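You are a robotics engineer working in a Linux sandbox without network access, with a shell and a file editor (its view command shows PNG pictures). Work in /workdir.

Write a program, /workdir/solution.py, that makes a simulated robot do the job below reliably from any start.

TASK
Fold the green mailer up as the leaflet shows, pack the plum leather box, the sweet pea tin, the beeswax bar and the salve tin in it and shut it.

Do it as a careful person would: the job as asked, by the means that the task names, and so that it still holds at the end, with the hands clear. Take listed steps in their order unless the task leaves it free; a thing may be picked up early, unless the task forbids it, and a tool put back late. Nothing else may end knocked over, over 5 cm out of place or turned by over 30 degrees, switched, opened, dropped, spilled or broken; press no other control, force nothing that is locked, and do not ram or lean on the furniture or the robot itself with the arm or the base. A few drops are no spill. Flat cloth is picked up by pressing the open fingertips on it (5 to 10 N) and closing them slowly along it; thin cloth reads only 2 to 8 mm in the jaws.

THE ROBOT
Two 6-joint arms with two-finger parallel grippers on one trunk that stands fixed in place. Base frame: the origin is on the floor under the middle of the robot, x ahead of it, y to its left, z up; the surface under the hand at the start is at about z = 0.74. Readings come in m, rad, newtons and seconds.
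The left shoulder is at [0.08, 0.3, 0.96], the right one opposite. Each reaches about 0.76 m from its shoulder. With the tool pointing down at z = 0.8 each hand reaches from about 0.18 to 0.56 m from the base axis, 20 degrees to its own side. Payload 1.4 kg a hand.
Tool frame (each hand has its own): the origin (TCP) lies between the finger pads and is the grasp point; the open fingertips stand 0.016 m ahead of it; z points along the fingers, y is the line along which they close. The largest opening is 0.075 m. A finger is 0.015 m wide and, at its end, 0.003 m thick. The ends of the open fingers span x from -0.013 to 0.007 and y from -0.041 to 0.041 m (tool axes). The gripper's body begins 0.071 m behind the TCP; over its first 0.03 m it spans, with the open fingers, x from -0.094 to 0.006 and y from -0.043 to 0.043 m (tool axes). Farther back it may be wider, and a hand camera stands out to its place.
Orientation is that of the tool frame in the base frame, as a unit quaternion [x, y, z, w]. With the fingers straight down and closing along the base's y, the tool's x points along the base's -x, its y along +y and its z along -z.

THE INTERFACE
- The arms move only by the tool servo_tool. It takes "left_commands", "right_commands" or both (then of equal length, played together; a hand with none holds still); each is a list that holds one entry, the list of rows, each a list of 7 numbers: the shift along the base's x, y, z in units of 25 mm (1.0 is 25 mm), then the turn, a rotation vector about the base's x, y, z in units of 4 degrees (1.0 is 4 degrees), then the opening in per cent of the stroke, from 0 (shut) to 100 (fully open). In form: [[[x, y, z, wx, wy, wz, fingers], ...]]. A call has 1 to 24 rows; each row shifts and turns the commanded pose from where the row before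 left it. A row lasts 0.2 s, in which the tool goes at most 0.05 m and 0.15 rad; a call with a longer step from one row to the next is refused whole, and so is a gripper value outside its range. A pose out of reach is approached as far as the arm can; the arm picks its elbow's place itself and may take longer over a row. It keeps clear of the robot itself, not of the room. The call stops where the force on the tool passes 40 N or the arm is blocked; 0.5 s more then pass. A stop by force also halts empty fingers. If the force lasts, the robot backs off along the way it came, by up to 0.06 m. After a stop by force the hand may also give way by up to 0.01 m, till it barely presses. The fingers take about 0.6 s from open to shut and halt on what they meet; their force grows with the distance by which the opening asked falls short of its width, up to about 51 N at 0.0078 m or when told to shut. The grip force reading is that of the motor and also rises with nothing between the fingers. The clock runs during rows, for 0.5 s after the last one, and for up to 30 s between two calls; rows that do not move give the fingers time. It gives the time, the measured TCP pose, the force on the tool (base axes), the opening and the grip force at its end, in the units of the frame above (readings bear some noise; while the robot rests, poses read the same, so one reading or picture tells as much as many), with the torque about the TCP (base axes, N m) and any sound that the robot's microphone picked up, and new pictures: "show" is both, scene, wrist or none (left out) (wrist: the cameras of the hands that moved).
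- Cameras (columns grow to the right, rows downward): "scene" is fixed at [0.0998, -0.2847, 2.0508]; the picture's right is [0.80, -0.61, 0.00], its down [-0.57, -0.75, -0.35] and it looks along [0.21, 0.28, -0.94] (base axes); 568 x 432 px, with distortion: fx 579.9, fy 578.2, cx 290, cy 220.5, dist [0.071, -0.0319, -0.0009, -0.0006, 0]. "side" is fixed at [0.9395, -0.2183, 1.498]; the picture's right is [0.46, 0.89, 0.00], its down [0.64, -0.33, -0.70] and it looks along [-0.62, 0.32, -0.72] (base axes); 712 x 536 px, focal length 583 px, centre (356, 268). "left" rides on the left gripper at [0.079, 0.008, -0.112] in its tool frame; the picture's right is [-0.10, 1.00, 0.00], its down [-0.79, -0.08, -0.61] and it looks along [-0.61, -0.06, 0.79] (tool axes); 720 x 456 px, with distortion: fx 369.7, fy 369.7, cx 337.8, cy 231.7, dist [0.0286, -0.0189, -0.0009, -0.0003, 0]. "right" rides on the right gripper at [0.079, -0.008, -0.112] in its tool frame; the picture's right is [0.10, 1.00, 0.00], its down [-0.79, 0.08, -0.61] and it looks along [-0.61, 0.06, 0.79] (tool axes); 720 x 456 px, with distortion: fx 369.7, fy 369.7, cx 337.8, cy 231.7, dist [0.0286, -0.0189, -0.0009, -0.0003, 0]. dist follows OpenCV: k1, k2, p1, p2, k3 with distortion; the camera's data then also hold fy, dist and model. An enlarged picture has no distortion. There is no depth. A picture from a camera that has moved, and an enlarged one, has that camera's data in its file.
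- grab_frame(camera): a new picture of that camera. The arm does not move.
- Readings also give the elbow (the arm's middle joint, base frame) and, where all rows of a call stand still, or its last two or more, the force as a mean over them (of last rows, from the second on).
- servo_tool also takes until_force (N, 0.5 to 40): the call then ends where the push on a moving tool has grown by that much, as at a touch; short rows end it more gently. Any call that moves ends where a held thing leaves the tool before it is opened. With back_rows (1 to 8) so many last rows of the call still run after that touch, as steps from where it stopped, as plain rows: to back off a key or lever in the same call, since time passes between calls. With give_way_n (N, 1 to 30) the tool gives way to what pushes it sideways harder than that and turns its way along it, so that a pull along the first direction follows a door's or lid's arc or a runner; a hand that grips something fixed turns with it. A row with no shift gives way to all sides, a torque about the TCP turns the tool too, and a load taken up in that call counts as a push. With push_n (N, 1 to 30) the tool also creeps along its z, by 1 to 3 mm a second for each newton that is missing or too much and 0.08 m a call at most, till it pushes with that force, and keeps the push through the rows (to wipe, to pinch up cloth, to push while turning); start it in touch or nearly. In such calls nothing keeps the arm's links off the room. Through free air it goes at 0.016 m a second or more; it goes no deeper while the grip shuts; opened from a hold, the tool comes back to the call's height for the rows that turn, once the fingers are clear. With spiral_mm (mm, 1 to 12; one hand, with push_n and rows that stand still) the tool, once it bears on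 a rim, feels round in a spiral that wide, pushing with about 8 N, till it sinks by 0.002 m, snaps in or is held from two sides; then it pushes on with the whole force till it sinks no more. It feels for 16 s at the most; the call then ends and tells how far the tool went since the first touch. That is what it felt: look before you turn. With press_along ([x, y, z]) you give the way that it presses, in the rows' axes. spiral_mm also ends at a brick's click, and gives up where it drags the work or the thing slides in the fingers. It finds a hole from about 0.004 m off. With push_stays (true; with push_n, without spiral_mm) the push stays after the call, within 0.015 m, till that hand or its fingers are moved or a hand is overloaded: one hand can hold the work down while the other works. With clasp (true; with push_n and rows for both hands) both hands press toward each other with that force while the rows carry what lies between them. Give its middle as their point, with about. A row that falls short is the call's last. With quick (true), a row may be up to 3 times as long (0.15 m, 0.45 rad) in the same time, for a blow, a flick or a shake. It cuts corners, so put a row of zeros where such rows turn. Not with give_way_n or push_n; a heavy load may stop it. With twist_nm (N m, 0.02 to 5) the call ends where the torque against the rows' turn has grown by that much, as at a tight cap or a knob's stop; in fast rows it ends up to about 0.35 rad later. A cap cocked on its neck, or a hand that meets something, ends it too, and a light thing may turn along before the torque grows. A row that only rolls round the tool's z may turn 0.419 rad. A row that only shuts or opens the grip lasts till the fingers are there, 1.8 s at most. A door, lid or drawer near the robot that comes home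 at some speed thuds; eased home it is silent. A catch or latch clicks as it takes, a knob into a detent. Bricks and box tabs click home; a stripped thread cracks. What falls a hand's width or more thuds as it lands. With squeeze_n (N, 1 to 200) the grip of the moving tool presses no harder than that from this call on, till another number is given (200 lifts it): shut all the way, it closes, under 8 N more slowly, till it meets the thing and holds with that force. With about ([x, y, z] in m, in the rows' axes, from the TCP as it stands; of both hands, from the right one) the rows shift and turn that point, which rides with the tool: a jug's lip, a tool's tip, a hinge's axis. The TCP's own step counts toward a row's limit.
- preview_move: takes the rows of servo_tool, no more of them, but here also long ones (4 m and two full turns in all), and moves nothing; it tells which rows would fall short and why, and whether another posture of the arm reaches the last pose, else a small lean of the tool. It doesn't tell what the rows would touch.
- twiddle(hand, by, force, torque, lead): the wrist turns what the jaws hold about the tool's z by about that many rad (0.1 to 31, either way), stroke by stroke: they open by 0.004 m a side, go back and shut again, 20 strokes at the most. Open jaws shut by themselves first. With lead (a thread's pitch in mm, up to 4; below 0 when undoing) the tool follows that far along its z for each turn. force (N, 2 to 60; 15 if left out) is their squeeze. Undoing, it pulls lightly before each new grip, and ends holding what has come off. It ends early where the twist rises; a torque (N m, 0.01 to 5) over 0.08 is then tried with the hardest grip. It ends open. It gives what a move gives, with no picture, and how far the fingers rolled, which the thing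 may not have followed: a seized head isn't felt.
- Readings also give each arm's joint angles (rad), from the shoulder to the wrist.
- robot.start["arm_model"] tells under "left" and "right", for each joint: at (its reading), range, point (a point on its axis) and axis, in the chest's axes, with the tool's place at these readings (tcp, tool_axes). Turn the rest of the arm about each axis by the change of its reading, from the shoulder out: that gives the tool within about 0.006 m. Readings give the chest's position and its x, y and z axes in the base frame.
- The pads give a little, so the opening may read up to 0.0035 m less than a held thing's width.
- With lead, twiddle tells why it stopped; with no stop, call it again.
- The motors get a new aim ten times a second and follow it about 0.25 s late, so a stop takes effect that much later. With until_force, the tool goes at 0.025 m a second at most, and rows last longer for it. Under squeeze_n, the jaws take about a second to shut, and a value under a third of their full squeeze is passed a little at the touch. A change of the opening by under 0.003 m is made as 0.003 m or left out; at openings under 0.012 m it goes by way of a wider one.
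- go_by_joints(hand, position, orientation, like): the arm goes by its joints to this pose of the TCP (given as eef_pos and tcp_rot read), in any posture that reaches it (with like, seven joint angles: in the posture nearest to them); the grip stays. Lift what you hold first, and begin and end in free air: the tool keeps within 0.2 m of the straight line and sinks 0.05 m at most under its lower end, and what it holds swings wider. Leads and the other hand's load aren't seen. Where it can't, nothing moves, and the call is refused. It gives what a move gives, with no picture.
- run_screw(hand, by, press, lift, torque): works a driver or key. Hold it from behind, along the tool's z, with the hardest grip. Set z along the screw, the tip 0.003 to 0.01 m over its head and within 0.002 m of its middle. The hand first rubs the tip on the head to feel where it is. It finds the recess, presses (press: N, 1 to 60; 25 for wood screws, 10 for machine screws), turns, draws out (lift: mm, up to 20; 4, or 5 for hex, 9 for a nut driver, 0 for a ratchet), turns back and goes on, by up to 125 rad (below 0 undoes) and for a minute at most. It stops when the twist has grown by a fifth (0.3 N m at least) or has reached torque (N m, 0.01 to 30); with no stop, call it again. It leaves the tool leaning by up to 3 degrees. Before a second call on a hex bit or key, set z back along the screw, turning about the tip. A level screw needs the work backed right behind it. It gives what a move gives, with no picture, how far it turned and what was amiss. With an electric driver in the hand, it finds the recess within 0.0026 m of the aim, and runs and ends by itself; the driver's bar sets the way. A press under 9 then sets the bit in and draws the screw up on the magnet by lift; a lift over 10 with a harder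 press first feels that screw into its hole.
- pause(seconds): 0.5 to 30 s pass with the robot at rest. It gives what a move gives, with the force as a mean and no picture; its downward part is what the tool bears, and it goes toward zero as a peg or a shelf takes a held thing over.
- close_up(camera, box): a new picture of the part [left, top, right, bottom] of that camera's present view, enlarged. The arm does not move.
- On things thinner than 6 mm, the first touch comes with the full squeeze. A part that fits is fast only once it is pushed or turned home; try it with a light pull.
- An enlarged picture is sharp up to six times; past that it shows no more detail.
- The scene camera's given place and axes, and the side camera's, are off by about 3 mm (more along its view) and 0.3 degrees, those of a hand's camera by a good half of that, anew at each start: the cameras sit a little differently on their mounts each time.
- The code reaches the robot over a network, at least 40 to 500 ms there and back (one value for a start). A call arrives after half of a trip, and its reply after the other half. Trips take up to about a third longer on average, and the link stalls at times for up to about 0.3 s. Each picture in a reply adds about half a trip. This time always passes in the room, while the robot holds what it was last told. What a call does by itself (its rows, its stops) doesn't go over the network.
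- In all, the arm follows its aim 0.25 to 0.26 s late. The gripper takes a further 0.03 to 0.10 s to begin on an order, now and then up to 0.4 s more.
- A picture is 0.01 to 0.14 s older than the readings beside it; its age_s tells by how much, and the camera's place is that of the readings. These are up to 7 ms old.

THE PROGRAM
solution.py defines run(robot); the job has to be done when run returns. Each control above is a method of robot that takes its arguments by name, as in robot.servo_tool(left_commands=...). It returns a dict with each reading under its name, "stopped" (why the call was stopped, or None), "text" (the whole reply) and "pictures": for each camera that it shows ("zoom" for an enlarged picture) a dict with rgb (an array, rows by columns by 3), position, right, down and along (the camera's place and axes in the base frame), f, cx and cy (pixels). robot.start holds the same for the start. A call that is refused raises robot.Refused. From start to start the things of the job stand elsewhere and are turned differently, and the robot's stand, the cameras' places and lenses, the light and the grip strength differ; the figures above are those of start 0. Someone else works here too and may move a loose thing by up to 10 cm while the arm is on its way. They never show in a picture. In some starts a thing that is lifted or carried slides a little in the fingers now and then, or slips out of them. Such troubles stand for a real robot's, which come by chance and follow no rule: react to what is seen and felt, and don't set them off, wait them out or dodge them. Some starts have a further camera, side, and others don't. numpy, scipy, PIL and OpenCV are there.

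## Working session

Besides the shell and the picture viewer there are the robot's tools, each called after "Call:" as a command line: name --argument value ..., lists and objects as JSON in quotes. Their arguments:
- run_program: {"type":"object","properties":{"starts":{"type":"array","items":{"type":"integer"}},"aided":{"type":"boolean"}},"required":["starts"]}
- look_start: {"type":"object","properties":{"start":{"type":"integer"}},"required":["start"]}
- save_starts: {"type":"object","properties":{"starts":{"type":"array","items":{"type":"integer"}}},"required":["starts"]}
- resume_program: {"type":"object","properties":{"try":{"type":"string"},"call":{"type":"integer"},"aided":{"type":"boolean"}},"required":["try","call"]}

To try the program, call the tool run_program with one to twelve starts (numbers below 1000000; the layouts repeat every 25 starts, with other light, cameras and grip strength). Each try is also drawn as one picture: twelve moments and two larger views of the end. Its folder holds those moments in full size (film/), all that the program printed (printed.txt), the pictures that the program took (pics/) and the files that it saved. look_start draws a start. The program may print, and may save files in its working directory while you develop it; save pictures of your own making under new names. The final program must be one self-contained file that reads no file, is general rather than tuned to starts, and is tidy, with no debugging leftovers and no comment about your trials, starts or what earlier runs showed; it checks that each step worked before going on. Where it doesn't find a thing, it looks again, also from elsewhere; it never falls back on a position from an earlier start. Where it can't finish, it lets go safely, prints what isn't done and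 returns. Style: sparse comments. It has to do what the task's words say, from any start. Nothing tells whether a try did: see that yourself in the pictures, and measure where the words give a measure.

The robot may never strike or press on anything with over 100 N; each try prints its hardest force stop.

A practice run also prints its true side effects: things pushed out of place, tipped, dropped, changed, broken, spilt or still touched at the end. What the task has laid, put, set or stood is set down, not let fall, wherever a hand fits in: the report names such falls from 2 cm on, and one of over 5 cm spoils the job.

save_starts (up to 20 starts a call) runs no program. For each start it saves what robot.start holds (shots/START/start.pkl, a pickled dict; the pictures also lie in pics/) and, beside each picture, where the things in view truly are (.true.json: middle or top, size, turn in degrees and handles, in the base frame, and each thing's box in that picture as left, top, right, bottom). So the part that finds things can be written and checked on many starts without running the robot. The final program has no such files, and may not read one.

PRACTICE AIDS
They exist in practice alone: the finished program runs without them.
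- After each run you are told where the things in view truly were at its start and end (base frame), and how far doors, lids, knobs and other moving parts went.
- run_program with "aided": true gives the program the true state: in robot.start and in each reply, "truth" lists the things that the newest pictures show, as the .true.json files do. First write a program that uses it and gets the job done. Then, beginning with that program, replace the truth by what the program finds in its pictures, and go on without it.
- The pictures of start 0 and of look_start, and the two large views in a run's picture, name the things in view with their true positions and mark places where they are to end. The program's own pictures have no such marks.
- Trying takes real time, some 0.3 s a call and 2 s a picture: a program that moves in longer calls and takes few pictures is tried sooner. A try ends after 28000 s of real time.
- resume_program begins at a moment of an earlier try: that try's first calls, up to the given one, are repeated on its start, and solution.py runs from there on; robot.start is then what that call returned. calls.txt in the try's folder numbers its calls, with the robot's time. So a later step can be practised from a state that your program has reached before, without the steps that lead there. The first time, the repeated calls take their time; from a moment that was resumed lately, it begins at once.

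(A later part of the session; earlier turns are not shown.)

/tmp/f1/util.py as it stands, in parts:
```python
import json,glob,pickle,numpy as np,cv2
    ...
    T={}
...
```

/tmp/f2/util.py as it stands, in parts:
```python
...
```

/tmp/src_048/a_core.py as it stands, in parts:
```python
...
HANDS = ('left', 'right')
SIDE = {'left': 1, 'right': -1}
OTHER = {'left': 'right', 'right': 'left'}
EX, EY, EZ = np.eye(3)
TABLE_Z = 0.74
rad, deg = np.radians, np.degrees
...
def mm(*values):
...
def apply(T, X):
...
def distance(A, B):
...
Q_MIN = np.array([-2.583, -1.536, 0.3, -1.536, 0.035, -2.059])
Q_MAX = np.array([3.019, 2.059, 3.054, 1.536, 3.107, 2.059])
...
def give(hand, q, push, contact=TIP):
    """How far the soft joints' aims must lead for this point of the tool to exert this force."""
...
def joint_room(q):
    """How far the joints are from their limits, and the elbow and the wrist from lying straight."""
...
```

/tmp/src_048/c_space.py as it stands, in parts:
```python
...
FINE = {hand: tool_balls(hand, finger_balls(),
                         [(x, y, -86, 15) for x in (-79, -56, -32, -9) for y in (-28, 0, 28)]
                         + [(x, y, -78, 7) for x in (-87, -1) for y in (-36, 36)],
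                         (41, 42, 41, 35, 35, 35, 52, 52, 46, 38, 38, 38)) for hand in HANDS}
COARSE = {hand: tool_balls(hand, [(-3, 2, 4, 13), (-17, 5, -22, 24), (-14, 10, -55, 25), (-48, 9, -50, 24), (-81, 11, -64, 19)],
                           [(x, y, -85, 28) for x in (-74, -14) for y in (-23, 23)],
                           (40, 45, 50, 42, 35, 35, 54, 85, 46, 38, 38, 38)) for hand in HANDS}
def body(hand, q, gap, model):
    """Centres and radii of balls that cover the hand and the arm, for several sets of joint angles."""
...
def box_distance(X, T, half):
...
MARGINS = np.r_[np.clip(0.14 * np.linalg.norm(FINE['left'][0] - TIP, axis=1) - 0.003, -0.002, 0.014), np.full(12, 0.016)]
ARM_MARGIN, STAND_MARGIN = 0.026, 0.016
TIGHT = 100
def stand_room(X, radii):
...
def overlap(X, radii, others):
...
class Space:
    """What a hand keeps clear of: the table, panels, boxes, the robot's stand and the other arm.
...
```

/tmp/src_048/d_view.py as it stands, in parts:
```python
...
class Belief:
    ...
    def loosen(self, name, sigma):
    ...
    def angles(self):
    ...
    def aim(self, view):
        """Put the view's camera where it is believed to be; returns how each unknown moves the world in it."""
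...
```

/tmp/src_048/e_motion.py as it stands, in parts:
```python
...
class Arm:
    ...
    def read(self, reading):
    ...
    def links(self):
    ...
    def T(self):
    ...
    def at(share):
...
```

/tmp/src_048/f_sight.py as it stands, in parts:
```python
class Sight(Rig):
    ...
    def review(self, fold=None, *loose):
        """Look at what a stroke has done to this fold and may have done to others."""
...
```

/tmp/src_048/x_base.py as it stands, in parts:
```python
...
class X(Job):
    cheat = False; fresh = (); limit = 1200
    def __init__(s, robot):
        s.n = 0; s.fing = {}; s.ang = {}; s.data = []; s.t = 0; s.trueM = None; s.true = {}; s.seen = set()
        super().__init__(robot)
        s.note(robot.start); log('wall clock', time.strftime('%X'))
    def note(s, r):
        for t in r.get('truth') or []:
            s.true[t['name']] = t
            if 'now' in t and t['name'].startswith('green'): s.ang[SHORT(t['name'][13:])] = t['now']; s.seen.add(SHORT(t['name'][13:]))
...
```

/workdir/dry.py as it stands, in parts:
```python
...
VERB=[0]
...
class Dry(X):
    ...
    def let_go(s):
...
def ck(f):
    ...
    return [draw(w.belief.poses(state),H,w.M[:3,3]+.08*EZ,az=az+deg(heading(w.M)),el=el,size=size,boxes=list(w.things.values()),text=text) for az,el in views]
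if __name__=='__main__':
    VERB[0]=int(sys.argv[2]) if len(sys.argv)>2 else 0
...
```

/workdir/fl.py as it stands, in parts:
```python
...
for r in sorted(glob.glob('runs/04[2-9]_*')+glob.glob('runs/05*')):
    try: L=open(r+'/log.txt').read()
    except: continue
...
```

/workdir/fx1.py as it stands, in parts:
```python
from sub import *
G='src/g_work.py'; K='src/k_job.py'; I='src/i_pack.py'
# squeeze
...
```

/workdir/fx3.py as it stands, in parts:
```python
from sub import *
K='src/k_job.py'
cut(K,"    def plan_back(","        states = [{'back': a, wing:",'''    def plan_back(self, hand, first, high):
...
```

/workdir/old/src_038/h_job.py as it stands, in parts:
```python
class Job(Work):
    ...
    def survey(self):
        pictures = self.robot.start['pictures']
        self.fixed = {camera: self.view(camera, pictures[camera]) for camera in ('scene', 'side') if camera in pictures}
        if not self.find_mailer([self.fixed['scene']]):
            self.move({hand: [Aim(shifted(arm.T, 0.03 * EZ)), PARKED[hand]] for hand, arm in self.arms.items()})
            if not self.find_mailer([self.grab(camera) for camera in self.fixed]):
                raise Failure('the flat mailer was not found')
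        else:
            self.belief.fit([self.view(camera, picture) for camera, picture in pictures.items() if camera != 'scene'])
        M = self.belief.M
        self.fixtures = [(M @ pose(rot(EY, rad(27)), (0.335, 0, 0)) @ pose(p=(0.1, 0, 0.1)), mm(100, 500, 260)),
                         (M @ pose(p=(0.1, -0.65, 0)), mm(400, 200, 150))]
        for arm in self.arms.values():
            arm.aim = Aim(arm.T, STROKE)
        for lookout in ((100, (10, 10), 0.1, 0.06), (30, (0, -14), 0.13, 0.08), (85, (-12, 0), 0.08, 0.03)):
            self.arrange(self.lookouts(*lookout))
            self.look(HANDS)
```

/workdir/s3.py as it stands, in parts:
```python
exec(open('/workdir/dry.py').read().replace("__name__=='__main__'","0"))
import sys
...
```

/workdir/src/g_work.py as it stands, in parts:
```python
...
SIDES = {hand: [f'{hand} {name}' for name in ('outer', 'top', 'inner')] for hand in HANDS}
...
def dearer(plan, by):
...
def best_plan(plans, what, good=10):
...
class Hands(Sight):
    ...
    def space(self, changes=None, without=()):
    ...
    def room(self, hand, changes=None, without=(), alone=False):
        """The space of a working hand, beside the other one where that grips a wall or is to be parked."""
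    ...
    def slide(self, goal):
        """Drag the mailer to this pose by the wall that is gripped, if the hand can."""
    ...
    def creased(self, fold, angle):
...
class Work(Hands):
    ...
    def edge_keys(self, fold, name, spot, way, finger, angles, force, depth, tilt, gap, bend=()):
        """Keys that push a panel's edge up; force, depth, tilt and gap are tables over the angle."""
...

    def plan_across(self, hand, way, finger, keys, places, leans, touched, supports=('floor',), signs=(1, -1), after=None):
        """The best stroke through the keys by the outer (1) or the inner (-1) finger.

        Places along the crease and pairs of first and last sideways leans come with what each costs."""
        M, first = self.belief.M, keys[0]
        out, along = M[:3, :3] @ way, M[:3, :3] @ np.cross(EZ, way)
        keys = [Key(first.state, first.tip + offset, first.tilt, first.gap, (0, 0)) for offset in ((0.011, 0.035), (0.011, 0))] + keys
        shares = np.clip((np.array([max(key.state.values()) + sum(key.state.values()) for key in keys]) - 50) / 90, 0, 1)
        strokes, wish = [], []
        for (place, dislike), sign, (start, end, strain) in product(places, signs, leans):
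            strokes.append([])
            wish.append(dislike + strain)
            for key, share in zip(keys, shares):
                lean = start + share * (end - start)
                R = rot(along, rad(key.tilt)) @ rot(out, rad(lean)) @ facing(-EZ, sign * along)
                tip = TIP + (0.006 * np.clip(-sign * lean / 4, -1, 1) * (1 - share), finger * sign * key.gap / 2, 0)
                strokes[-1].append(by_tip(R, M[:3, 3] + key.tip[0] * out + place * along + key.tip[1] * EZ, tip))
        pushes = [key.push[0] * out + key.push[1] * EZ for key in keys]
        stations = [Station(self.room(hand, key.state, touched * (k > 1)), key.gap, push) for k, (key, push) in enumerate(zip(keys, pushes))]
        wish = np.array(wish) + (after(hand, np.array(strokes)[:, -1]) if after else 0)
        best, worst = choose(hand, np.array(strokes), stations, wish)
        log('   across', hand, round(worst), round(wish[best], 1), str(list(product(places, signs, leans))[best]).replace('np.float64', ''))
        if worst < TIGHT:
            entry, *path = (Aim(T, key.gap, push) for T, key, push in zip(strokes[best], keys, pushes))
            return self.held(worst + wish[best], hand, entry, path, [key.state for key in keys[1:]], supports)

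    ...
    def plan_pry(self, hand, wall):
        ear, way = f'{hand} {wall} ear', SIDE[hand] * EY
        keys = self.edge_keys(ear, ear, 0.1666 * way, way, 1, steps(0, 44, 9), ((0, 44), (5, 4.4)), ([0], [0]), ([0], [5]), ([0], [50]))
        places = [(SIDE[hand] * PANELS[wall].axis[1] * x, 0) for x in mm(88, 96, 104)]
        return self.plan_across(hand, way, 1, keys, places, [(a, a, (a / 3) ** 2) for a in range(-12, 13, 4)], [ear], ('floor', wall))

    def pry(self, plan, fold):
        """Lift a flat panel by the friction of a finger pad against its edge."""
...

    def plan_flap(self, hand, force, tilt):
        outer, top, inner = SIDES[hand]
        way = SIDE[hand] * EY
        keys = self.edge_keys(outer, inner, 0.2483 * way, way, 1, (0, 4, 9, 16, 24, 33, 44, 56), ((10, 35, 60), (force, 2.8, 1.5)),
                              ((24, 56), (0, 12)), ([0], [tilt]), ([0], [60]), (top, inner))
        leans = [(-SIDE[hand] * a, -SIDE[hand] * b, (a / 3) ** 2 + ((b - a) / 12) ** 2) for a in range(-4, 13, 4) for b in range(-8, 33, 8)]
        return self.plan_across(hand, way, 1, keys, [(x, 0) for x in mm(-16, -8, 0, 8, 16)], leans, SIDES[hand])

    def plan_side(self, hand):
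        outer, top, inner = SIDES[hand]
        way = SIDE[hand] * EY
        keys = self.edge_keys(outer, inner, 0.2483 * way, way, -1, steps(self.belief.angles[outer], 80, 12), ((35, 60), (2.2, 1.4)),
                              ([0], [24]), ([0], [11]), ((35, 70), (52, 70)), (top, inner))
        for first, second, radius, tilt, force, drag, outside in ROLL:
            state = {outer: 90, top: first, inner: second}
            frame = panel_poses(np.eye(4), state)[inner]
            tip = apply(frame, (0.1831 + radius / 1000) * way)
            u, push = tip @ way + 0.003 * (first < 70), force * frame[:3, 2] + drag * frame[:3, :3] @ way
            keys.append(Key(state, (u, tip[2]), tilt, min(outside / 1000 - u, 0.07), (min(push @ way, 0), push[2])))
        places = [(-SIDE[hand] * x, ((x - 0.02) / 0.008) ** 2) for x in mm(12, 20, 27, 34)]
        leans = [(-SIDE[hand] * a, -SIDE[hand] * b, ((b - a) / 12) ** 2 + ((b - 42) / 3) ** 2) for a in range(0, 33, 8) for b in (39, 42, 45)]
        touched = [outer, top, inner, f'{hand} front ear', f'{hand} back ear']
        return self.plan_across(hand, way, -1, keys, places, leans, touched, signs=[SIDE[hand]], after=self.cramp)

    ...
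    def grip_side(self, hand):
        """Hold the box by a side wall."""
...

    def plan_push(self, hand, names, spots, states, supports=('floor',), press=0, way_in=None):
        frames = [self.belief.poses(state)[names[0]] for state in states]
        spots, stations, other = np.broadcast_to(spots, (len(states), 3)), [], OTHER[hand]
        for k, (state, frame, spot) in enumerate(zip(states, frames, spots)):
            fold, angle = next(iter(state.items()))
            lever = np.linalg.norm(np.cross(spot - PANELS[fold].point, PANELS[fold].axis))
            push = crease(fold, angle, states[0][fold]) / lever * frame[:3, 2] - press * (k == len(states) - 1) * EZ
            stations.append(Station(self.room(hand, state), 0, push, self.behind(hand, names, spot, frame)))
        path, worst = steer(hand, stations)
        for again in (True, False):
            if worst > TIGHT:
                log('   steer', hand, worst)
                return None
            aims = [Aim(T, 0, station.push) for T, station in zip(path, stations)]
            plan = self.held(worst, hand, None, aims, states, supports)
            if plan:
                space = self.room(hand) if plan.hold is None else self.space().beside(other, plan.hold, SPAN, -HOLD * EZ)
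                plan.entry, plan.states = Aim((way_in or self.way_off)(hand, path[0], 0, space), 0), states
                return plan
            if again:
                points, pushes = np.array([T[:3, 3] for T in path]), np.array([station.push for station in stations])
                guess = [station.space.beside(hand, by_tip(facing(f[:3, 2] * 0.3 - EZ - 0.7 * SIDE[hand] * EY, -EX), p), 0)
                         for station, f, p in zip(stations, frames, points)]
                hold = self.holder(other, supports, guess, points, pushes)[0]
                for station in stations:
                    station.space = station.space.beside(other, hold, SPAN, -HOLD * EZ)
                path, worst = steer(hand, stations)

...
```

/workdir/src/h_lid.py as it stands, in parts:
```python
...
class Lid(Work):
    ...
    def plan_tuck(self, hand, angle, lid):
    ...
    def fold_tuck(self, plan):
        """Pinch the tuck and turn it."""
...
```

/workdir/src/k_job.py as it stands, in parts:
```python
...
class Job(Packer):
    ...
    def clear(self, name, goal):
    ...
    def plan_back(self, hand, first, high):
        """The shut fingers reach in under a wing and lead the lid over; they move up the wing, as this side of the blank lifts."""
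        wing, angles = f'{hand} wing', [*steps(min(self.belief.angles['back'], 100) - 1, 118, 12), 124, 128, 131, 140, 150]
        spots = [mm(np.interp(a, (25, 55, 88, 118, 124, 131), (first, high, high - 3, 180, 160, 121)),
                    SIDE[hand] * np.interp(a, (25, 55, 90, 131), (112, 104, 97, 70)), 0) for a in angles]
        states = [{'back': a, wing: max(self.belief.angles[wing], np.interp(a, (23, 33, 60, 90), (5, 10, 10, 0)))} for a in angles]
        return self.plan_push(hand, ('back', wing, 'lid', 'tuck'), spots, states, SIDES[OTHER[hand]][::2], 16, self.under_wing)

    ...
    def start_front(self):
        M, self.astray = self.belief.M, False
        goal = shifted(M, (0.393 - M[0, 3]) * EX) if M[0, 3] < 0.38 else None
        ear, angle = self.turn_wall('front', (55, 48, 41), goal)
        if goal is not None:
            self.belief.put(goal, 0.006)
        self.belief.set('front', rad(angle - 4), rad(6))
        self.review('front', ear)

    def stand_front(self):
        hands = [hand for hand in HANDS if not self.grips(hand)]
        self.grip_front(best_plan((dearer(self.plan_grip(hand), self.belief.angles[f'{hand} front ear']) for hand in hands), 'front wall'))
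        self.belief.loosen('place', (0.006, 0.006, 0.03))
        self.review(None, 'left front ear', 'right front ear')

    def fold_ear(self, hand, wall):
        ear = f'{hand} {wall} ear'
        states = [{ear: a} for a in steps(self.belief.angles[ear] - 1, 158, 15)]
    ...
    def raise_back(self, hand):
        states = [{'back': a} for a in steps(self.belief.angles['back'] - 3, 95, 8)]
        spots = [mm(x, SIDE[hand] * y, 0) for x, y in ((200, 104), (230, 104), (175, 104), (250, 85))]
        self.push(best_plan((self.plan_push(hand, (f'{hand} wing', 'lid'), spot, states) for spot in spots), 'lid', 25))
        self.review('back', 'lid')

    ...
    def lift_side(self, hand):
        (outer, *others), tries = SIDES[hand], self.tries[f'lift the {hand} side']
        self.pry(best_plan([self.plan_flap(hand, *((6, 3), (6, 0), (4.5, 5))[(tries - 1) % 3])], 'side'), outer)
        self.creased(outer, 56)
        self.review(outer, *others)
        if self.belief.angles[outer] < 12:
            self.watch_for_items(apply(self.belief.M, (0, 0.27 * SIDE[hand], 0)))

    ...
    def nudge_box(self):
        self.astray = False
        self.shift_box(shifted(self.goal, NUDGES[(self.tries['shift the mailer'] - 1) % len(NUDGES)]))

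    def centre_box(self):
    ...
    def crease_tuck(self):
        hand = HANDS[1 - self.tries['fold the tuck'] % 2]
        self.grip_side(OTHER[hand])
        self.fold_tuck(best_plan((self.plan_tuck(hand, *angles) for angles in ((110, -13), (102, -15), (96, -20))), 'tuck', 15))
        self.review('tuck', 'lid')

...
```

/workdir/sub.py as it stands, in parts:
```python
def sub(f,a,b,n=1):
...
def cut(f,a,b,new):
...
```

```bash
cd /workdir; cat > s4.py <<'EOF'
exec(open('/workdir/dry.py').read().replace("__name__=='__main__'","0"))
import sys,re
f=sys.argv[1]; LOGS=[]
def log(*a): LOGS.append(a)
for dx,dy,dt in ((0,0,0),(-.01,0,0),(.01,0,0),(0,.03,0),(0,-.03,0),(0,0,-6),(0,0,6)):
    w=ck(f); w.let_go(); w.belief.x[w.belief.at['place']]+=(dx,dy,rad(dt)); out=[]
    for h in HANDS:
        LOGS.clear(); p=w.plan_back(h,208,226); out.append(('-' if p is None else round(p.cost), [tuple(round(float(v)) for v in l[2:5]) for l in LOGS if 'plan' in l[0]]))
    print(f,(w.belief['place']*(1000,1000,57.3)).round(),out,flush=True)
EOF
(python3 s4.py 048_start126/ck_04.pkl > o1 & python3 s4.py 048_start104/ck_03.pkl > o2; wait); cat o1 o2
```

```text
048_start126/ck_04.pkl [386.  10.  -3.] [(152, [(99, 0, 54)]), (137, [(84, 0, 54)])]
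048_start126/ck_04.pkl [376.  10.  -3.] [(138, [(84, 0, 54)]), (118, [(64, 0, 54)])]
048_start126/ck_04.pkl [396.  10.  -3.] [('-', []), (133, [(79, 0, 54)])]
048_start126/ck_04.pkl [386.  40.  -3.] [(152, [(99, 0, 54)]), (125, [(72, 0, 54)])]
048_start126/ck_04.pkl [386. -20.  -3.] [(153, [(99, 0, 54)]), ('-', [])]
048_start126/ck_04.pkl [386.  10.  -9.] [('-', []), ('-', [])]
048_start126/ck_04.pkl [386.  10.   3.] [(93, [(39, 0, 54)]), ('-', [])]
048_start104/ck_03.pkl [386.  -8.   3.] [(126, [(73, 0, 54)]), ('-', [])]
048_start104/ck_03.pkl [376.  -8.   3.] [(115, [(62, 0, 54)]), (139, [(86, 0, 54)])]
048_start104/ck_03.pkl [396.  -8.   3.] [('-', []), ('-', [])]
048_start104/ck_03.pkl [386.  22.   3.] [(129, [(75, 0, 54)]), ('-', [])]
048_start104/ck_03.pkl [386. -38.   3.] [(89, [(35, 0, 54)]), ('-', [])]
048_start104/ck_03.pkl [386.  -8.  -3.] [('-', []), ('-', [])]
048_start104/ck_03.pkl [386.  -8.   9.] [(91, [(37, 0, 54)]), ('-', [])]
```

```bash
cd /workdir; cat > why.py <<'EOF'
def why(space, hand, T, gap, push=(0,0,0)):
    b=space.belief; q=b.links(hand,T[None]); lead=q-b[hand+' joints']; out={}
    out['joint']=float((np.maximum(0.115-joint_room(lead),0)*110)[0]**2)
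    if out['joint']>3: out['j%d'%np.argmin(np.minimum(lead[0]-Q_MIN,Q_MAX-lead[0]))]=99
    lead=lead+give(hand,q,push); out['joint2']=float((np.maximum(0.04-joint_room(lead),0)*100)[0]**2)
    for n,a,o in (('arm',q,space.arm),('lead',lead,space.lead)):
        X,r=body(hand,a,gap,COARSE); out['stand '+n]=float((800*max(STAND_MARGIN-stand_room(X,r)[0],0))**2)
        if o: out[n]=float((800*max(overlap(X,r,o)[0]+ARM_MARGIN,0))**2)
    X,r=body(hand,q,gap,FINE); X=apply(b.trunk,X[0]); reach=r+MARGINS
    def c(room):
        l=1000*np.maximum(reach-room,0); return .7*l.max()**2+.15*(l**2).sum(), l.argmax()
    v,k=c(X[:,2]-TABLE_Z); out[f'table@{k}']=v
    for i,bx in enumerate(space.boxes): v,k=c(box_distance(X,*bx)); out[f'box{i}@{k}']=v
    for n,P in space.panels.items(): v,k=c(Space(b,{n:P},[],{}).room(X+0,reach)+0); v0=c(X[:,2]-TABLE_Z)[0]; out[f'{n}@{k}']=v-v0
    return {k:round(v) for k,v in out.items() if v>3}
EOF
cat > s5.py <<'EOF'
exec(open('/workdir/dry.py').read().replace("__name__=='__main__'","0")); exec(open('why.py').read())
print(len(FINE['left'][1]))
for f,h in (('048_start126/ck_04.pkl','left'),('048_start126/ck_04.pkl','right'),('048_start104/ck_03.pkl','left'),('048_start106/ck_03.pkl','left')):
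    w=ck(f); w.let_go(); p=w.plan_back(h,208,226)
    print(f,h,[(round(s['back']),r) for s,a in zip(p.states,p.path) for r in [why(w.room(h,s),h,a.T,0,a.push)] if r])
EOF
python3 s5.py
```

```text
106
048_start126/ck_04.pkl left [(25, {'table@83': 43, 'box0@82': 47, 'left wing@40': 47})]
048_start126/ck_04.pkl right [(25, {'table@89': 5, 'box0@82': 47, 'box3@88': 32, 'right wing@42': 64}), (36, {'right wing@40': 5})]
048_start104/ck_03.pkl left [(24, {'table@89': 19, 'box0@83': 44, 'box7@85': 7, 'left wing@41': 44})]
048_start106/ck_03.pkl left [(24, {'box5@78': 20, 'left wing@41': 27})]
```

```bash
cd /workdir; cat > fx4.py <<'EOF'
from sub import *
G='src/g_work.py'; K='src/k_job.py'
sub(G,"press=0, way_in=None):","press=0, way_in=None, tight=TIGHT):")
sub(G,"            if worst > TIGHT:\n                log('   steer'","            if worst > tight:\n                log('   steer'")
sub(K,"16, self.under_wing)","16, self.under_wing, 1.7 * TIGHT)")
sub(K,"((200, 104), (230, 104), (175, 104), (250, 85))","((205, 104), (230, 104), (250, 85), (185, 102))")
EOF
python3 fx4.py; cat > s6.py <<'EOF'
exec(open('/workdir/dry.py').read().replace("__name__=='__main__'","0")); exec(open('why.py').read())
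import re,sys
def flap(self, hand, force, tilt, a):
    outer, top, inner = SIDES[hand]
    way = SIDE[hand] * EY
    keys = self.edge_keys(outer, inner, 0.2483 * way, way, 1, (0, 4, 9, 16, 24, 33, 44, 56), ((10, 35, 60), (force, 2.8, 1.5)),
                          ((24, 56), (0, 12)), ([0], [tilt]), ([0], [60]), (top, inner))
    leans = [(-SIDE[hand] * a, -SIDE[hand] * b, ((b - a) / 12) ** 2) for b in range(-8, 33, 8)]
    return self.plan_across(hand, way, 1, keys, [(x, 0) for x in mm(-16, -8, 0, 8, 16)], leans, SIDES[hand]), keys
L=[]
def log(*a): L.append(a)
for d in sorted(glob.glob('runs/048_*')):
    for m in re.finditer(r'STEP (\d+) lift the (\w+) side 1 ',open(d+'/log.txt').read()):
        w=ck(f'{d[5:]}/ck_{int(m[1]):02d}.pkl'); h=m[2]; out=[]
        for a in (0,4,8,12):
            L.clear(); p,keys=flap(w,h,4,5,a); out.append(L[0][2])
            if a==0: 
                opt=L[0][4]; W=p and [(k,r) for k,(aim,key) in enumerate(zip([p.entry]+p.path,[keys[0]]*2+keys)) for r in [why(w.room(h,key.state,SIDES[h]*(k>1)),h,aim.T,aim.gap,aim.push)] if r]
        print(d[-3:],h,w.grip,(w.belief['place']*(1000,1000,57.3)).round(),out,opt,W and W[:4],flush=True)
EOF
python3 s6.py
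```

```text
104 left ears [383. -13.  -0.] [22, 16, 4, 0] (((0.016), 0), 1, (0, -32, 7.111111111111111)) [(5, {'left wing@69': 22}), (6, {'left wing@59': 18})]
104 right side [382. -14.   0.] [52, 18, 8, 0] (((-0.016), 0), -1, (0, 32, 7.111111111111111)) [(5, {'right wing@68': 24}), (6, {'right wing@58': 52})]
106 right ears [357.  80. -11.] [153, 118, 161, 124] (((0.0), 0), -1, (0, 24, 4.0)) None
109 left ears [404.   6.   7.] [36, 18, 5, 0] (((0.016), 0), 1, (0, -32, 7.111111111111111)) [(5, {'left wing@69': 26}), (6, {'left wing@69': 36})]
109 right ears [399.   5.   8.] [53, 16, 6, 1] (((-0.016), 0), -1, (0, 32, 7.111111111111111)) [(5, {'right wing@68': 24}), (6, {'right wing@68': 53})]
110 left ears [391. -92.  -2.] [58, 19, 9, 2] (((0.016), 0), 1, (0, -32, 7.111111111111111)) [(5, {'left wing@69': 25}), (6, {'left wing@59': 58})]
110 right ears [414. -89.  -1.] [126, 63, 13, 5] (((0.0), 0), -1, (0, 32, 7.111111111111111)) None
118 right ears [381.  46. -14.] [142, 146, 135, 82] (((0.0), 0), -1, (0, 32, 7.111111111111111)) None
121 right ears [402. -21.  -6.] [96, 31, 12, 2] (((-0.016), 0), -1, (0, 32, 7.111111111111111)) [(5, {'right wing@68': 22}), (6, {'right wing@58': 96})]
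121 left side [415. -27. -12.] [60, 19, 9, 0] (((0.016), 0), 1, (0, -32, 7.111111111111111)) [(5, {'left wing@69': 24}), (6, {'left wing@59': 60})]
125 right ears [388.  93.   3.] [30, 17, 7, 0] (((-0.016), 0), -1, (0, 32, 7.111111111111111)) [(5, {'right wing@68': 23}), (6, {'right wing@58': 30})]
125 left side [380.  96.   3.] [98, 22, 12, 1] (((0.016), 0), 1, (0, -32, 7.111111111111111)) [(5, {'left wing@69': 28}), (6, {'left wing@69': 98})]
126 right ears [381.  16.   1.] [20, 12, 1, 0] (((-0.016), 0), -1, (0, 32, 7.111111111111111)) [(5, {'right wing@68': 20})]
126 left side [381.  16.   1.] [22, 13, 1, 0] (((0.016), 0), 1, (0, -32, 7.111111111111111)) [(5, {'left wing@69': 22}), (6, {'left wing@69': 8})]
133 left ears [348. -58.  22.] [230, 400, 496, 716] (((-0.016), 0), 1, (0, -32, 7.111111111111111)) None
```

```bash
cd /workdir; cat > fx5.py <<'EOF'
from sub import *
G='src/g_work.py'; K='src/k_job.py'
sub(G,"signs=(1, -1), after=None):","signs=(1, -1), after=None, turning=(50, 140)):")
sub(G,"shares = np.clip((np.array([max(key.state.values()) + sum(key.state.values()) for key in keys]) - 50) / 90, 0, 1)",
      "shares = np.interp([max(key.state.values()) + sum(key.state.values()) for key in keys], turning, (0, 1))")
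sub(G,"[(a, a, (a / 3) ** 2) for a in range(-12, 13, 4)]","[(a, a, (a / 1.8) ** 2) for a in range(-12, 13, 4)]")
cut(G,"    def plan_flap(","    def plan_side(",'''    def plan_flap(self, hand):
        """The fingertip lies flat on the table as it meets the edge, and leans clear of the wing once that is up."""
        outer, top, inner = SIDES[hand]
        way = SIDE[hand] * EY
        keys = self.edge_keys(outer, inner, 0.2483 * way, way, 1, (0, 4, 9, 16, 24, 33, 44, 56), ((10, 35, 60), (4.2, 2.8, 1.5)),
                              ((9, 56), (0, 12)), ([0], [6]), ([0], [60]), (top, inner))
        leans = [(-SIDE[hand] * a, -SIDE[hand] * b, (a / 0.8) ** 2 + ((b - a) / 12) ** 2) for a in (0, 4, 8) for b in range(-8, 33, 8)]
        return self.plan_across(hand, way, 1, keys, [(x, 0) for x in mm(-16, -8, 0, 8, 16)], leans, SIDES[hand], turning=(33, 110))

''')
cut(K,"        (outer, *others), tries = SIDES[hand]","        self.creased(outer, 56)","""        outer, *others = SIDES[hand]
        self.pry(best_plan([self.plan_flap(hand)], 'side'), outer)
""")
EOF
python3 fx5.py; cat > s6.py <<'EOF'
exec(open('/workdir/dry.py').read().replace("__name__=='__main__'","0")); exec(open('why.py').read())
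import re,sys
L=[]
def log(*a): L.append(a)
for d in sorted(glob.glob('runs/048_*')):
    for m in re.finditer(r'STEP (\d+) lift the (\w+) side 1 ',open(d+'/log.txt').read()):
        w=ck(f'{d[5:]}/ck_{int(m[1]):02d}.pkl'); h=m[2]; L.clear(); w.plan_flap(h)
        print(d[-3:],h,w.grip,(w.belief['place']*(1000,1000,57.3)).round(),L[0][2:],flush=True)
EOF
python3 s6.py; for d in runs/04[389]_*; do grep -A12 -E "STEP.*start the (back|front) wall" $d/log.txt | grep -E "across" | sed -E 's/.*, \((-?[0-9]+), .*/\1/' ; done | sort | uniq -c; grep -l "did not rise" runs/04[389]_*/log.txt
```

```text
104 left ears [383. -13.  -0.] (2, np.float64(4.0), '(((0.016), 0), 1, (0, -24, 4.0))')
104 right side [382. -14.   0.] (1, np.float64(7.1), '(((-0.016), 0), -1, (0, 32, 7.111111111111111))')
106 right ears [357.  80. -11.] (30, np.float64(7.1), '(((0.0), 0), -1, (0, 32, 7.111111111111111))')
109 left ears [404.   6.   7.] (0, np.float64(7.1), '(((0.016), 0), 1, (0, -32, 7.111111111111111))')
109 right ears [399.   5.   8.] (0, np.float64(7.1), '(((-0.016), 0), -1, (0, 32, 7.111111111111111))')
110 left ears [391. -92.  -2.] (1, np.float64(7.1), '(((0.016), 0), 1, (0, -32, 7.111111111111111))')
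110 right ears [414. -89.  -1.] (4, np.float64(7.1), '(((-0.016), 0), -1, (0, 32, 7.111111111111111))')
118 right ears [381.  46. -14.] (12, np.float64(7.1), '(((-0.008), 0), -1, (0, 32, 7.111111111111111))')
121 right ears [402. -21.  -6.] (3, np.float64(7.1), '(((-0.016), 0), -1, (0, 32, 7.111111111111111))')
121 left side [415. -27. -12.] (1, np.float64(7.1), '(((0.016), 0), 1, (0, -32, 7.111111111111111))')
125 right ears [388.  93.   3.] (0, np.float64(7.1), '(((-0.016), 0), -1, (0, 32, 7.111111111111111))')
125 left side [380.  96.   3.] (2, np.float64(7.1), '(((0.016), 0), 1, (0, -32, 7.111111111111111))')
126 right ears [381.  16.   1.] (0, np.float64(4.0), '(((-0.016), 0), -1, (0, 24, 4.0))')
126 left side [381.  16.   1.] (1, np.float64(4.0), '(((0.016), 0), 1, (0, -24, 4.0))')
133 left ears [348. -58.  22.] (244, np.float64(7.1), '(((-0.016), 0), 1, (0, -32, 7.111111111111111))')
      3 -12
      3 -4
     12 -8
     86 0
      2 4
      8 8
runs/043_start109/log.txt
runs/043_start110/log.txt
runs/043_start118/log.txt
runs/043_start121/log.txt
runs/048_start109/log.txt
runs/048_start145/log.txt
runs/048_start149/log.txt
```

```bash
cd /workdir; for f in runs/04[389]_*/log.txt; do awk -v f=$f '/^STEP/{s=$0; a=""} /across/{a=a" "$3" "$NF" "$(NF-1)} /miss/{m=$0} /did not rise/{print f, substr(s,1,70), a, m}' $f; done | cut -c6-220
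```

```text
043_start109/log.txt STEP 6 start the back wall 3 place [ 0.388 -0.01   2.117] left None  1 0.0)) 0,    miss [0.3 1.8 0.2]
043_start110/log.txt STEP 6 start the back wall 3 place [ 0.396 -0.091 -1.31 ] right None  1 0.0)) 0, 1 0.0)) 0,    miss [-1.2 -0.7 -1. ]
043_start110/log.txt STEP 10 start the back wall 5 place [ 0.395 -0.092 -1.613] left None  1 0.0)) 0, 1 1.7777777777777777)) -4,    miss [-1.9  0.1 -0.2]
043_start118/log.txt STEP 4 start the back wall 2 place [ 0.391  0.032 -2.277] left None  0 0.0)) 0,    miss [-4.2 -0.2 -1.2]
043_start121/log.txt STEP 6 start the back wall 3 place [ 0.39  -0.01   2.193] left None  1 0.0)) 0,    miss [-2.7 -1.1 -0. ]
048_start109/log.txt STEP 6 start the back wall 3 place [ 0.389 -0.009  2.049] right None  1 0.0)) 0,    miss [-1.4  1.4  0.9]
048_start109/log.txt STEP 7 start the back wall 4 place [ 0.389 -0.009  2.059] None None  0 0.0)) 0,    miss [-3.2  1.6 -1.1]
048_start145/log.txt STEP 9 start the front wall 3 place [ 0.385 -0.012  4.796] None None  0 7.111111111111111)) 8,    miss [-4.2  2.9 -0.1]
048_start145/log.txt STEP 12 start the front wall 5 place [ 0.382 -0.012  5.244] None None  0 7.111111111111111)) 8,    miss [-2.3  2.   0.2]
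048_start149/log.txt STEP 9 start the front wall 3 place [ 0.382  0.034 -5.698] None None  0 7.111111111111111)) -8,    miss [-3.3 -1.8  2.6]
048_start149/log.txt STEP 12 start the front wall 5 place [ 0.381  0.034 -6.476] None None  6 7.111111111111111)) -8,    miss [-1.7 -2.2  2.4]
```

```bash
cd /workdir; cat > fx6.py <<'EOF'
from sub import *
K='src/k_job.py'
sub(K,"""        self.review(None, 'left front ear', 'right front ear')
""","""        self.review(None, 'left front ear', 'right front ear')
        if np.any(np.greater(distance(self.belief.M, self.goal), (0.012, rad(4)))):
            self.slide(self.goal)
""")
sub(K,"((110, -13), (102, -15), (96, -20))","((114, -12), (110, -13), (102, -15), (96, -20))")
sub(K,"        M, self.astray = self.belief.M, False\n","        M = self.belief.M\n")
sub(K,"        self.belief.loosen('place', (0.006, 0.006, 0.03))\n        self.review(None, 'left front","        self.astray = False\n        self.belief.loosen('place', (0.006, 0.006, 0.03))\n        self.review(None, 'left front")
EOF
python3 fx6.py; python3 dry.py "[1]" 1 0.002 | cut -c1-130 | grep -v "^   miss" | grep -vE "lead|carry" | tail -75
```

```text
wall clock 15:01:07
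STEP start the back wall 3 [  0.306   0.019 -25.002] cpu 1
   hoist left back 69 8 (1, 0)
   across left 0 0.0 (((-0.088), 0), 1, (0, 0, 0.0))
   plan left 0 0 4.3 [100. -64.  19.]
   hoist left back 69 8 (1, 0)
STEP fold the back wall 46 [ 0.39   0.049 -0.001] cpu 2
   plan left 57 0 53.6 [ -22. -194.   18.]
   plan right 58 0 53.6 [-22. 194.  18.]
   plan left 65 0 53.6 [ -22. -194.   18.]
   plan right 59 0 53.6 [-22. 194.  18.]
STEP move the beeswax bar aside 74 [ 0.393  0.051 -0.485] cpu 12
STEP start the front wall 100 [ 0.393  0.051 -0.485] cpu 13
   hoist left front 55 345 (-1, 32)
   hoist left front 48 10 (-1, 24)
   across left 0 0.0 (((0.088), 0), 1, (0, 0, 0.0))
   plan left 0 0 6.5 [-50. -64.  19.]
   hoist right front 55 104 (-1, 48)
   hoist right front 48 83 (1, 32)
   hoist right front 41 58 (1, 32)
   across right 0 0.0 (((-0.088), 0), -1, (0, 0, 0.0))
   plan right 0 0 6.5 [-50.  64.  19.]
   hoist left front 55 297 (-1, 32)
   hoist left front 48 4 (-1, 24)
STEP stand the front wall up 136 [ 0.386  0.049 -1.314] cpu 15
   grip right 0 13
STEP fold the left front ear 159 [ 0.384  0.048 -1.531] cpu 15
STEP fold the left back ear 172 [ 0.385  0.05  -1.619] cpu 17
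STEP brace the walls 184 [ 0.388  0.049 -1.378] cpu 19
   bridge left 2 (40, 0, 0)
STEP fold the right front ear 196 [ 0.39   0.049 -1.889] cpu 20
STEP fold the right back ear 214 [ 0.388  0.048 -1.738] cpu 22
STEP move the salve tin aside 226 [ 0.386  0.048 -1.847] cpu 24
STEP lift the right side 246 [ 0.386  0.048 -1.847] cpu 25
   across right 0 4.0 (((-0.016), 0), -1, (0, 24, 4.0))
STEP fold the right side 261 [ 0.387  0.048 -1.603] cpu 25
   across right 0 1.5 (((0.027), (0.7656249999999998)), -1, (32, 42, 0.6944444444444445))
STEP lift the left side 282 [ 0.385  0.048 -1.064] cpu 25
   across left 0 4.0 (((0.016), 0), 1, (0, -24, 4.0))
STEP fold the left side 301 [ 0.388  0.045 -0.023] cpu 26
   across left 0 2.3 (((-0.027), (0.7656249999999998)), 1, (-32, -39, 1.340277777777778))
STEP centre the box 325 [0.391 0.047 0.159] cpu 26
   slide left [0. 0. 0. 0. 0.]
STEP pack item 1 of 4 333 [0.409 0.003 1.348] cpu 26
STEP pack item 2 of 4 361 [0.409 0.003 1.348] cpu 27
STEP pack item 3 of 4 384 [0.409 0.003 1.348] cpu 28
STEP pack item 4 of 4 408 [0.409 0.003 1.348] cpu 29
STEP check the contents 433 [0.409 0.003 1.348] cpu 30
STEP centre the packed box 437 [0.409 0.003 1.348] cpu 30
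STEP fold the tuck 437 [0.409 0.003 1.348] cpu 30
   astride right 1 (34, -12)
   tuck left 89 (70, 1, 34, 66)
   tuck left 25 (65, 1, 34, 66)
   tuck left 0 (50, 1, 24, 66)
STEP fold the left wing 464 [0.413 0.006 1.594] cpu 31
   wing left 0 (36, 0)
STEP fold the right wing 481 [0.411 0.006 2.045] cpu 31
   astride left 10 (58, 0)
   wing right 0 (36, 0)
STEP shut the lid 517 [0.408 0.006 2.341] cpu 33
   backstop left 0 (60, 50, 4)
   backstop right 0 (60, 50, 4)
   shut right 15 83 (0, 30, 0, -1) [73, 73, 73, 67, 69, 71, 62, 57, 53, 58, 70, 70, 70]
   shut right 25 0 (-20, 30, 10, -1) [73, 73, 73, 65, 68, 71, 62, 57, 53, 58, 70, 70, 70]
   shut right 35 0 (-20, 10, 10, -1) [73, 73, 73, 64, 68, 71, 62, 57, 53, 58, 70, 70, 70]
STEP press the lid home 557 [0.409 0.004 1.886] cpu 35
STEP press the lid home 573 [0.409 0.002 3.082] cpu 35
STEP take the hands away 585 [0.408 0.002 2.904] cpu 35
1 None t=592 cpu=35 ['move the beeswax bar aside', 'move the salve tin aside', 'press the lid home']
```

```bash
cd /workdir; cat > fx7.py <<'EOF'
from sub import *
K='src/k_job.py'
sub(K,"self.fold_tuck(best_plan((self.plan_tuck(hand, *angles) for angles in ((114, -12), (110, -13), (102, -15), (96, -20))), 'tuck', 15))",
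"plans = (dearer(self.plan_tuck(hand, angle, lid), 5 * (110 - angle)) for angle, lid in ((110, -13), (106, -15), (102, -15), (96, -20)))\n        self.fold_tuck(best_plan(plans, 'tuck', 30))")
EOF
python3 fx7.py; cat > s7.py <<'EOF'
exec(open('/workdir/dry.py').read().replace("__name__=='__main__'","0")); exec(open('why.py').read()); VERB[0]=1
for f in ('048_start126/ck_30.pkl','048_start104/ck_32.pkl'):
  for h in HANDS:
    w=ck(f); print(f,w.tries['fold the tuck'],w.belief.angles['tuck']); w.grip_side(OTHER[h])
    for a,l in ((114,-12),(114,-18),(110,-13),(110,-18),(110,-24)):
        p=w.plan_tuck(h,a,l)
        if p: print(a,l,[(round(s['tuck']),r) for s,x in zip(p.states,p.path) for r in [why(w.room(h,s,['tuck']),h,x.T,.004)] if r])
EOF
grep -E "STEP.*tuck" runs/048_start104/log.txt; python3 s7.py 2>&1 | grep -v astride | head -50
```

```text
STEP 30 fold the tuck 1 place [ 0.406 -0.003  0.392] None None
048_start126/ck_30.pkl 0 -0.30269317067784923
   tuck left 71 (70, 1, 34, 66)
114 -12 [(0, {'left wing@58': 26}), (12, {'left wing@58': 54}), (25, {'left wing@58': 71}), (38, {'left wing@58': 65}), (50, {'left wing@58': 35}), (63, {'left wing@58': 6}), (89, {'left wing@56': 4}), (101, {'left wing@56': 6}), (114, {'joint': 31, 'j3': 99, 'left wing@64': 21})]
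   tuck left 7 (80, -1, 24, 45)
114 -18 []
   tuck left 12 (65, 1, 34, 66)
110 -13 [(110, {'left wing@56': 10})]
   tuck left 0 (50, 1, 24, 66)
110 -18 []
   tuck left 0 (50, 1, 24, 66)
110 -24 []
048_start126/ck_30.pkl 0 -0.30269317067784923
   tuck right 271 (75, -1, 34, 66)
   tuck right 71 (70, -1, 34, 66)
114 -18 [(0, {'right wing@59': 27}), (12, {'right wing@59': 55}), (25, {'right wing@59': 71}), (38, {'right wing@59': 64}), (50, {'right wing@59': 33}), (63, {'right wing@59': 5}), (89, {'right wing@57': 4}), (101, {'right wing@57': 6}), (114, {'joint': 31, 'j3': 99, 'right wing@65': 24})]
   tuck right 116 (70, -1, 34, 66)
   tuck right 16 (65, -1, 34, 66)
110 -18 [(110, {'joint': 5, 'j3': 99, 'right wing@57': 11})]
   tuck right 0 (50, -1, 24, 66)
110 -24 []
048_start104/ck_32.pkl 1 53.566957712756896
   tuck left 19 (70, 1, 24, 66)
114 -12 [(102, {'left wing@26': 5}), (114, {'left wing@24': 19})]
   tuck left 14 (60, 1, 34, 66)
114 -18 [(114, {'left wing@24': 14})]
   tuck left 12 (65, 1, 34, 66)
110 -13 [(110, {'left wing@24': 12})]
   tuck left 9 (80, -1, 34, 66)
110 -18 [(110, {'left wing@21': 9})]
   tuck left 0 (40, -1, 34, 45)
110 -24 []
048_start104/ck_32.pkl 1 53.566957712756896
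   tuck right 205 (85, 1, 24, 45)
   tuck right 49 (85, 1, 24, 45)
114 -18 [(114, {'joint': 9, 'j3': 99, 'right wing@85': 12})]
   tuck right 49 (85, 1, 24, 45)
110 -13 [(110, {'joint': 42, 'j3': 99})]
   tuck right 3 (60, -1, 34, 66)
110 -18 []
   tuck right 0 (50, -1, 24, 66)
110 -24 []
```

```bash
cd /workdir; cat > fx8.py <<'EOF'
from sub import *
K='src/k_job.py'
sub(K,"5 * (110 - angle)) for angle, lid in ((110, -13), (106, -15), (102, -15), (96, -20)))","4 * (114 - angle)) for angle, lid in ((114, -18), (110, -17), (104, -17), (96, -20)))")
EOF
python3 fx8.py; (python3 dry.py "[4,8,17]" 0 0.001 > o1 & python3 dry.py "[0,13,20]" 0 0.001 > o2; wait); cat o1 o2 | grep -v wall.clock
```

```text
4 None t=567 cpu=36 ['pack item 4 of 4', 'press the lid home']
8 None t=597 cpu=46 ['move the beeswax bar aside', 'press the lid home']
17 None t=580 cpu=35 ['press the lid home']
0 None t=589 cpu=45 ['pack item 3 of 4', 'pack item 4 of 4', 'press the lid home']
13 None t=597 cpu=35 ['move the beeswax bar aside', 'press the lid home']
20 None t=558 cpu=36 ['press the lid home']
```

```bash
cd /workdir; sed -i 's/limit = 1200/limit = 1100/' src/x_base.py; ./mk.sh exp.py; rm -rf /tmp/src_050; cp -r src /tmp/src_050; tail -3 solution.py; (nice -n 19 python3 dry.py "[1,2,3,5,6,7,9,10,11,12,14,15,16,18,19,21,22,23,24]" 0 0.0015 > dry_a.txt 2>&1 &)
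```

```text
@guard
def run(robot):
    x=X(robot); log('RESULT', x.work()); x.checkpoint('end'); x.report()
```

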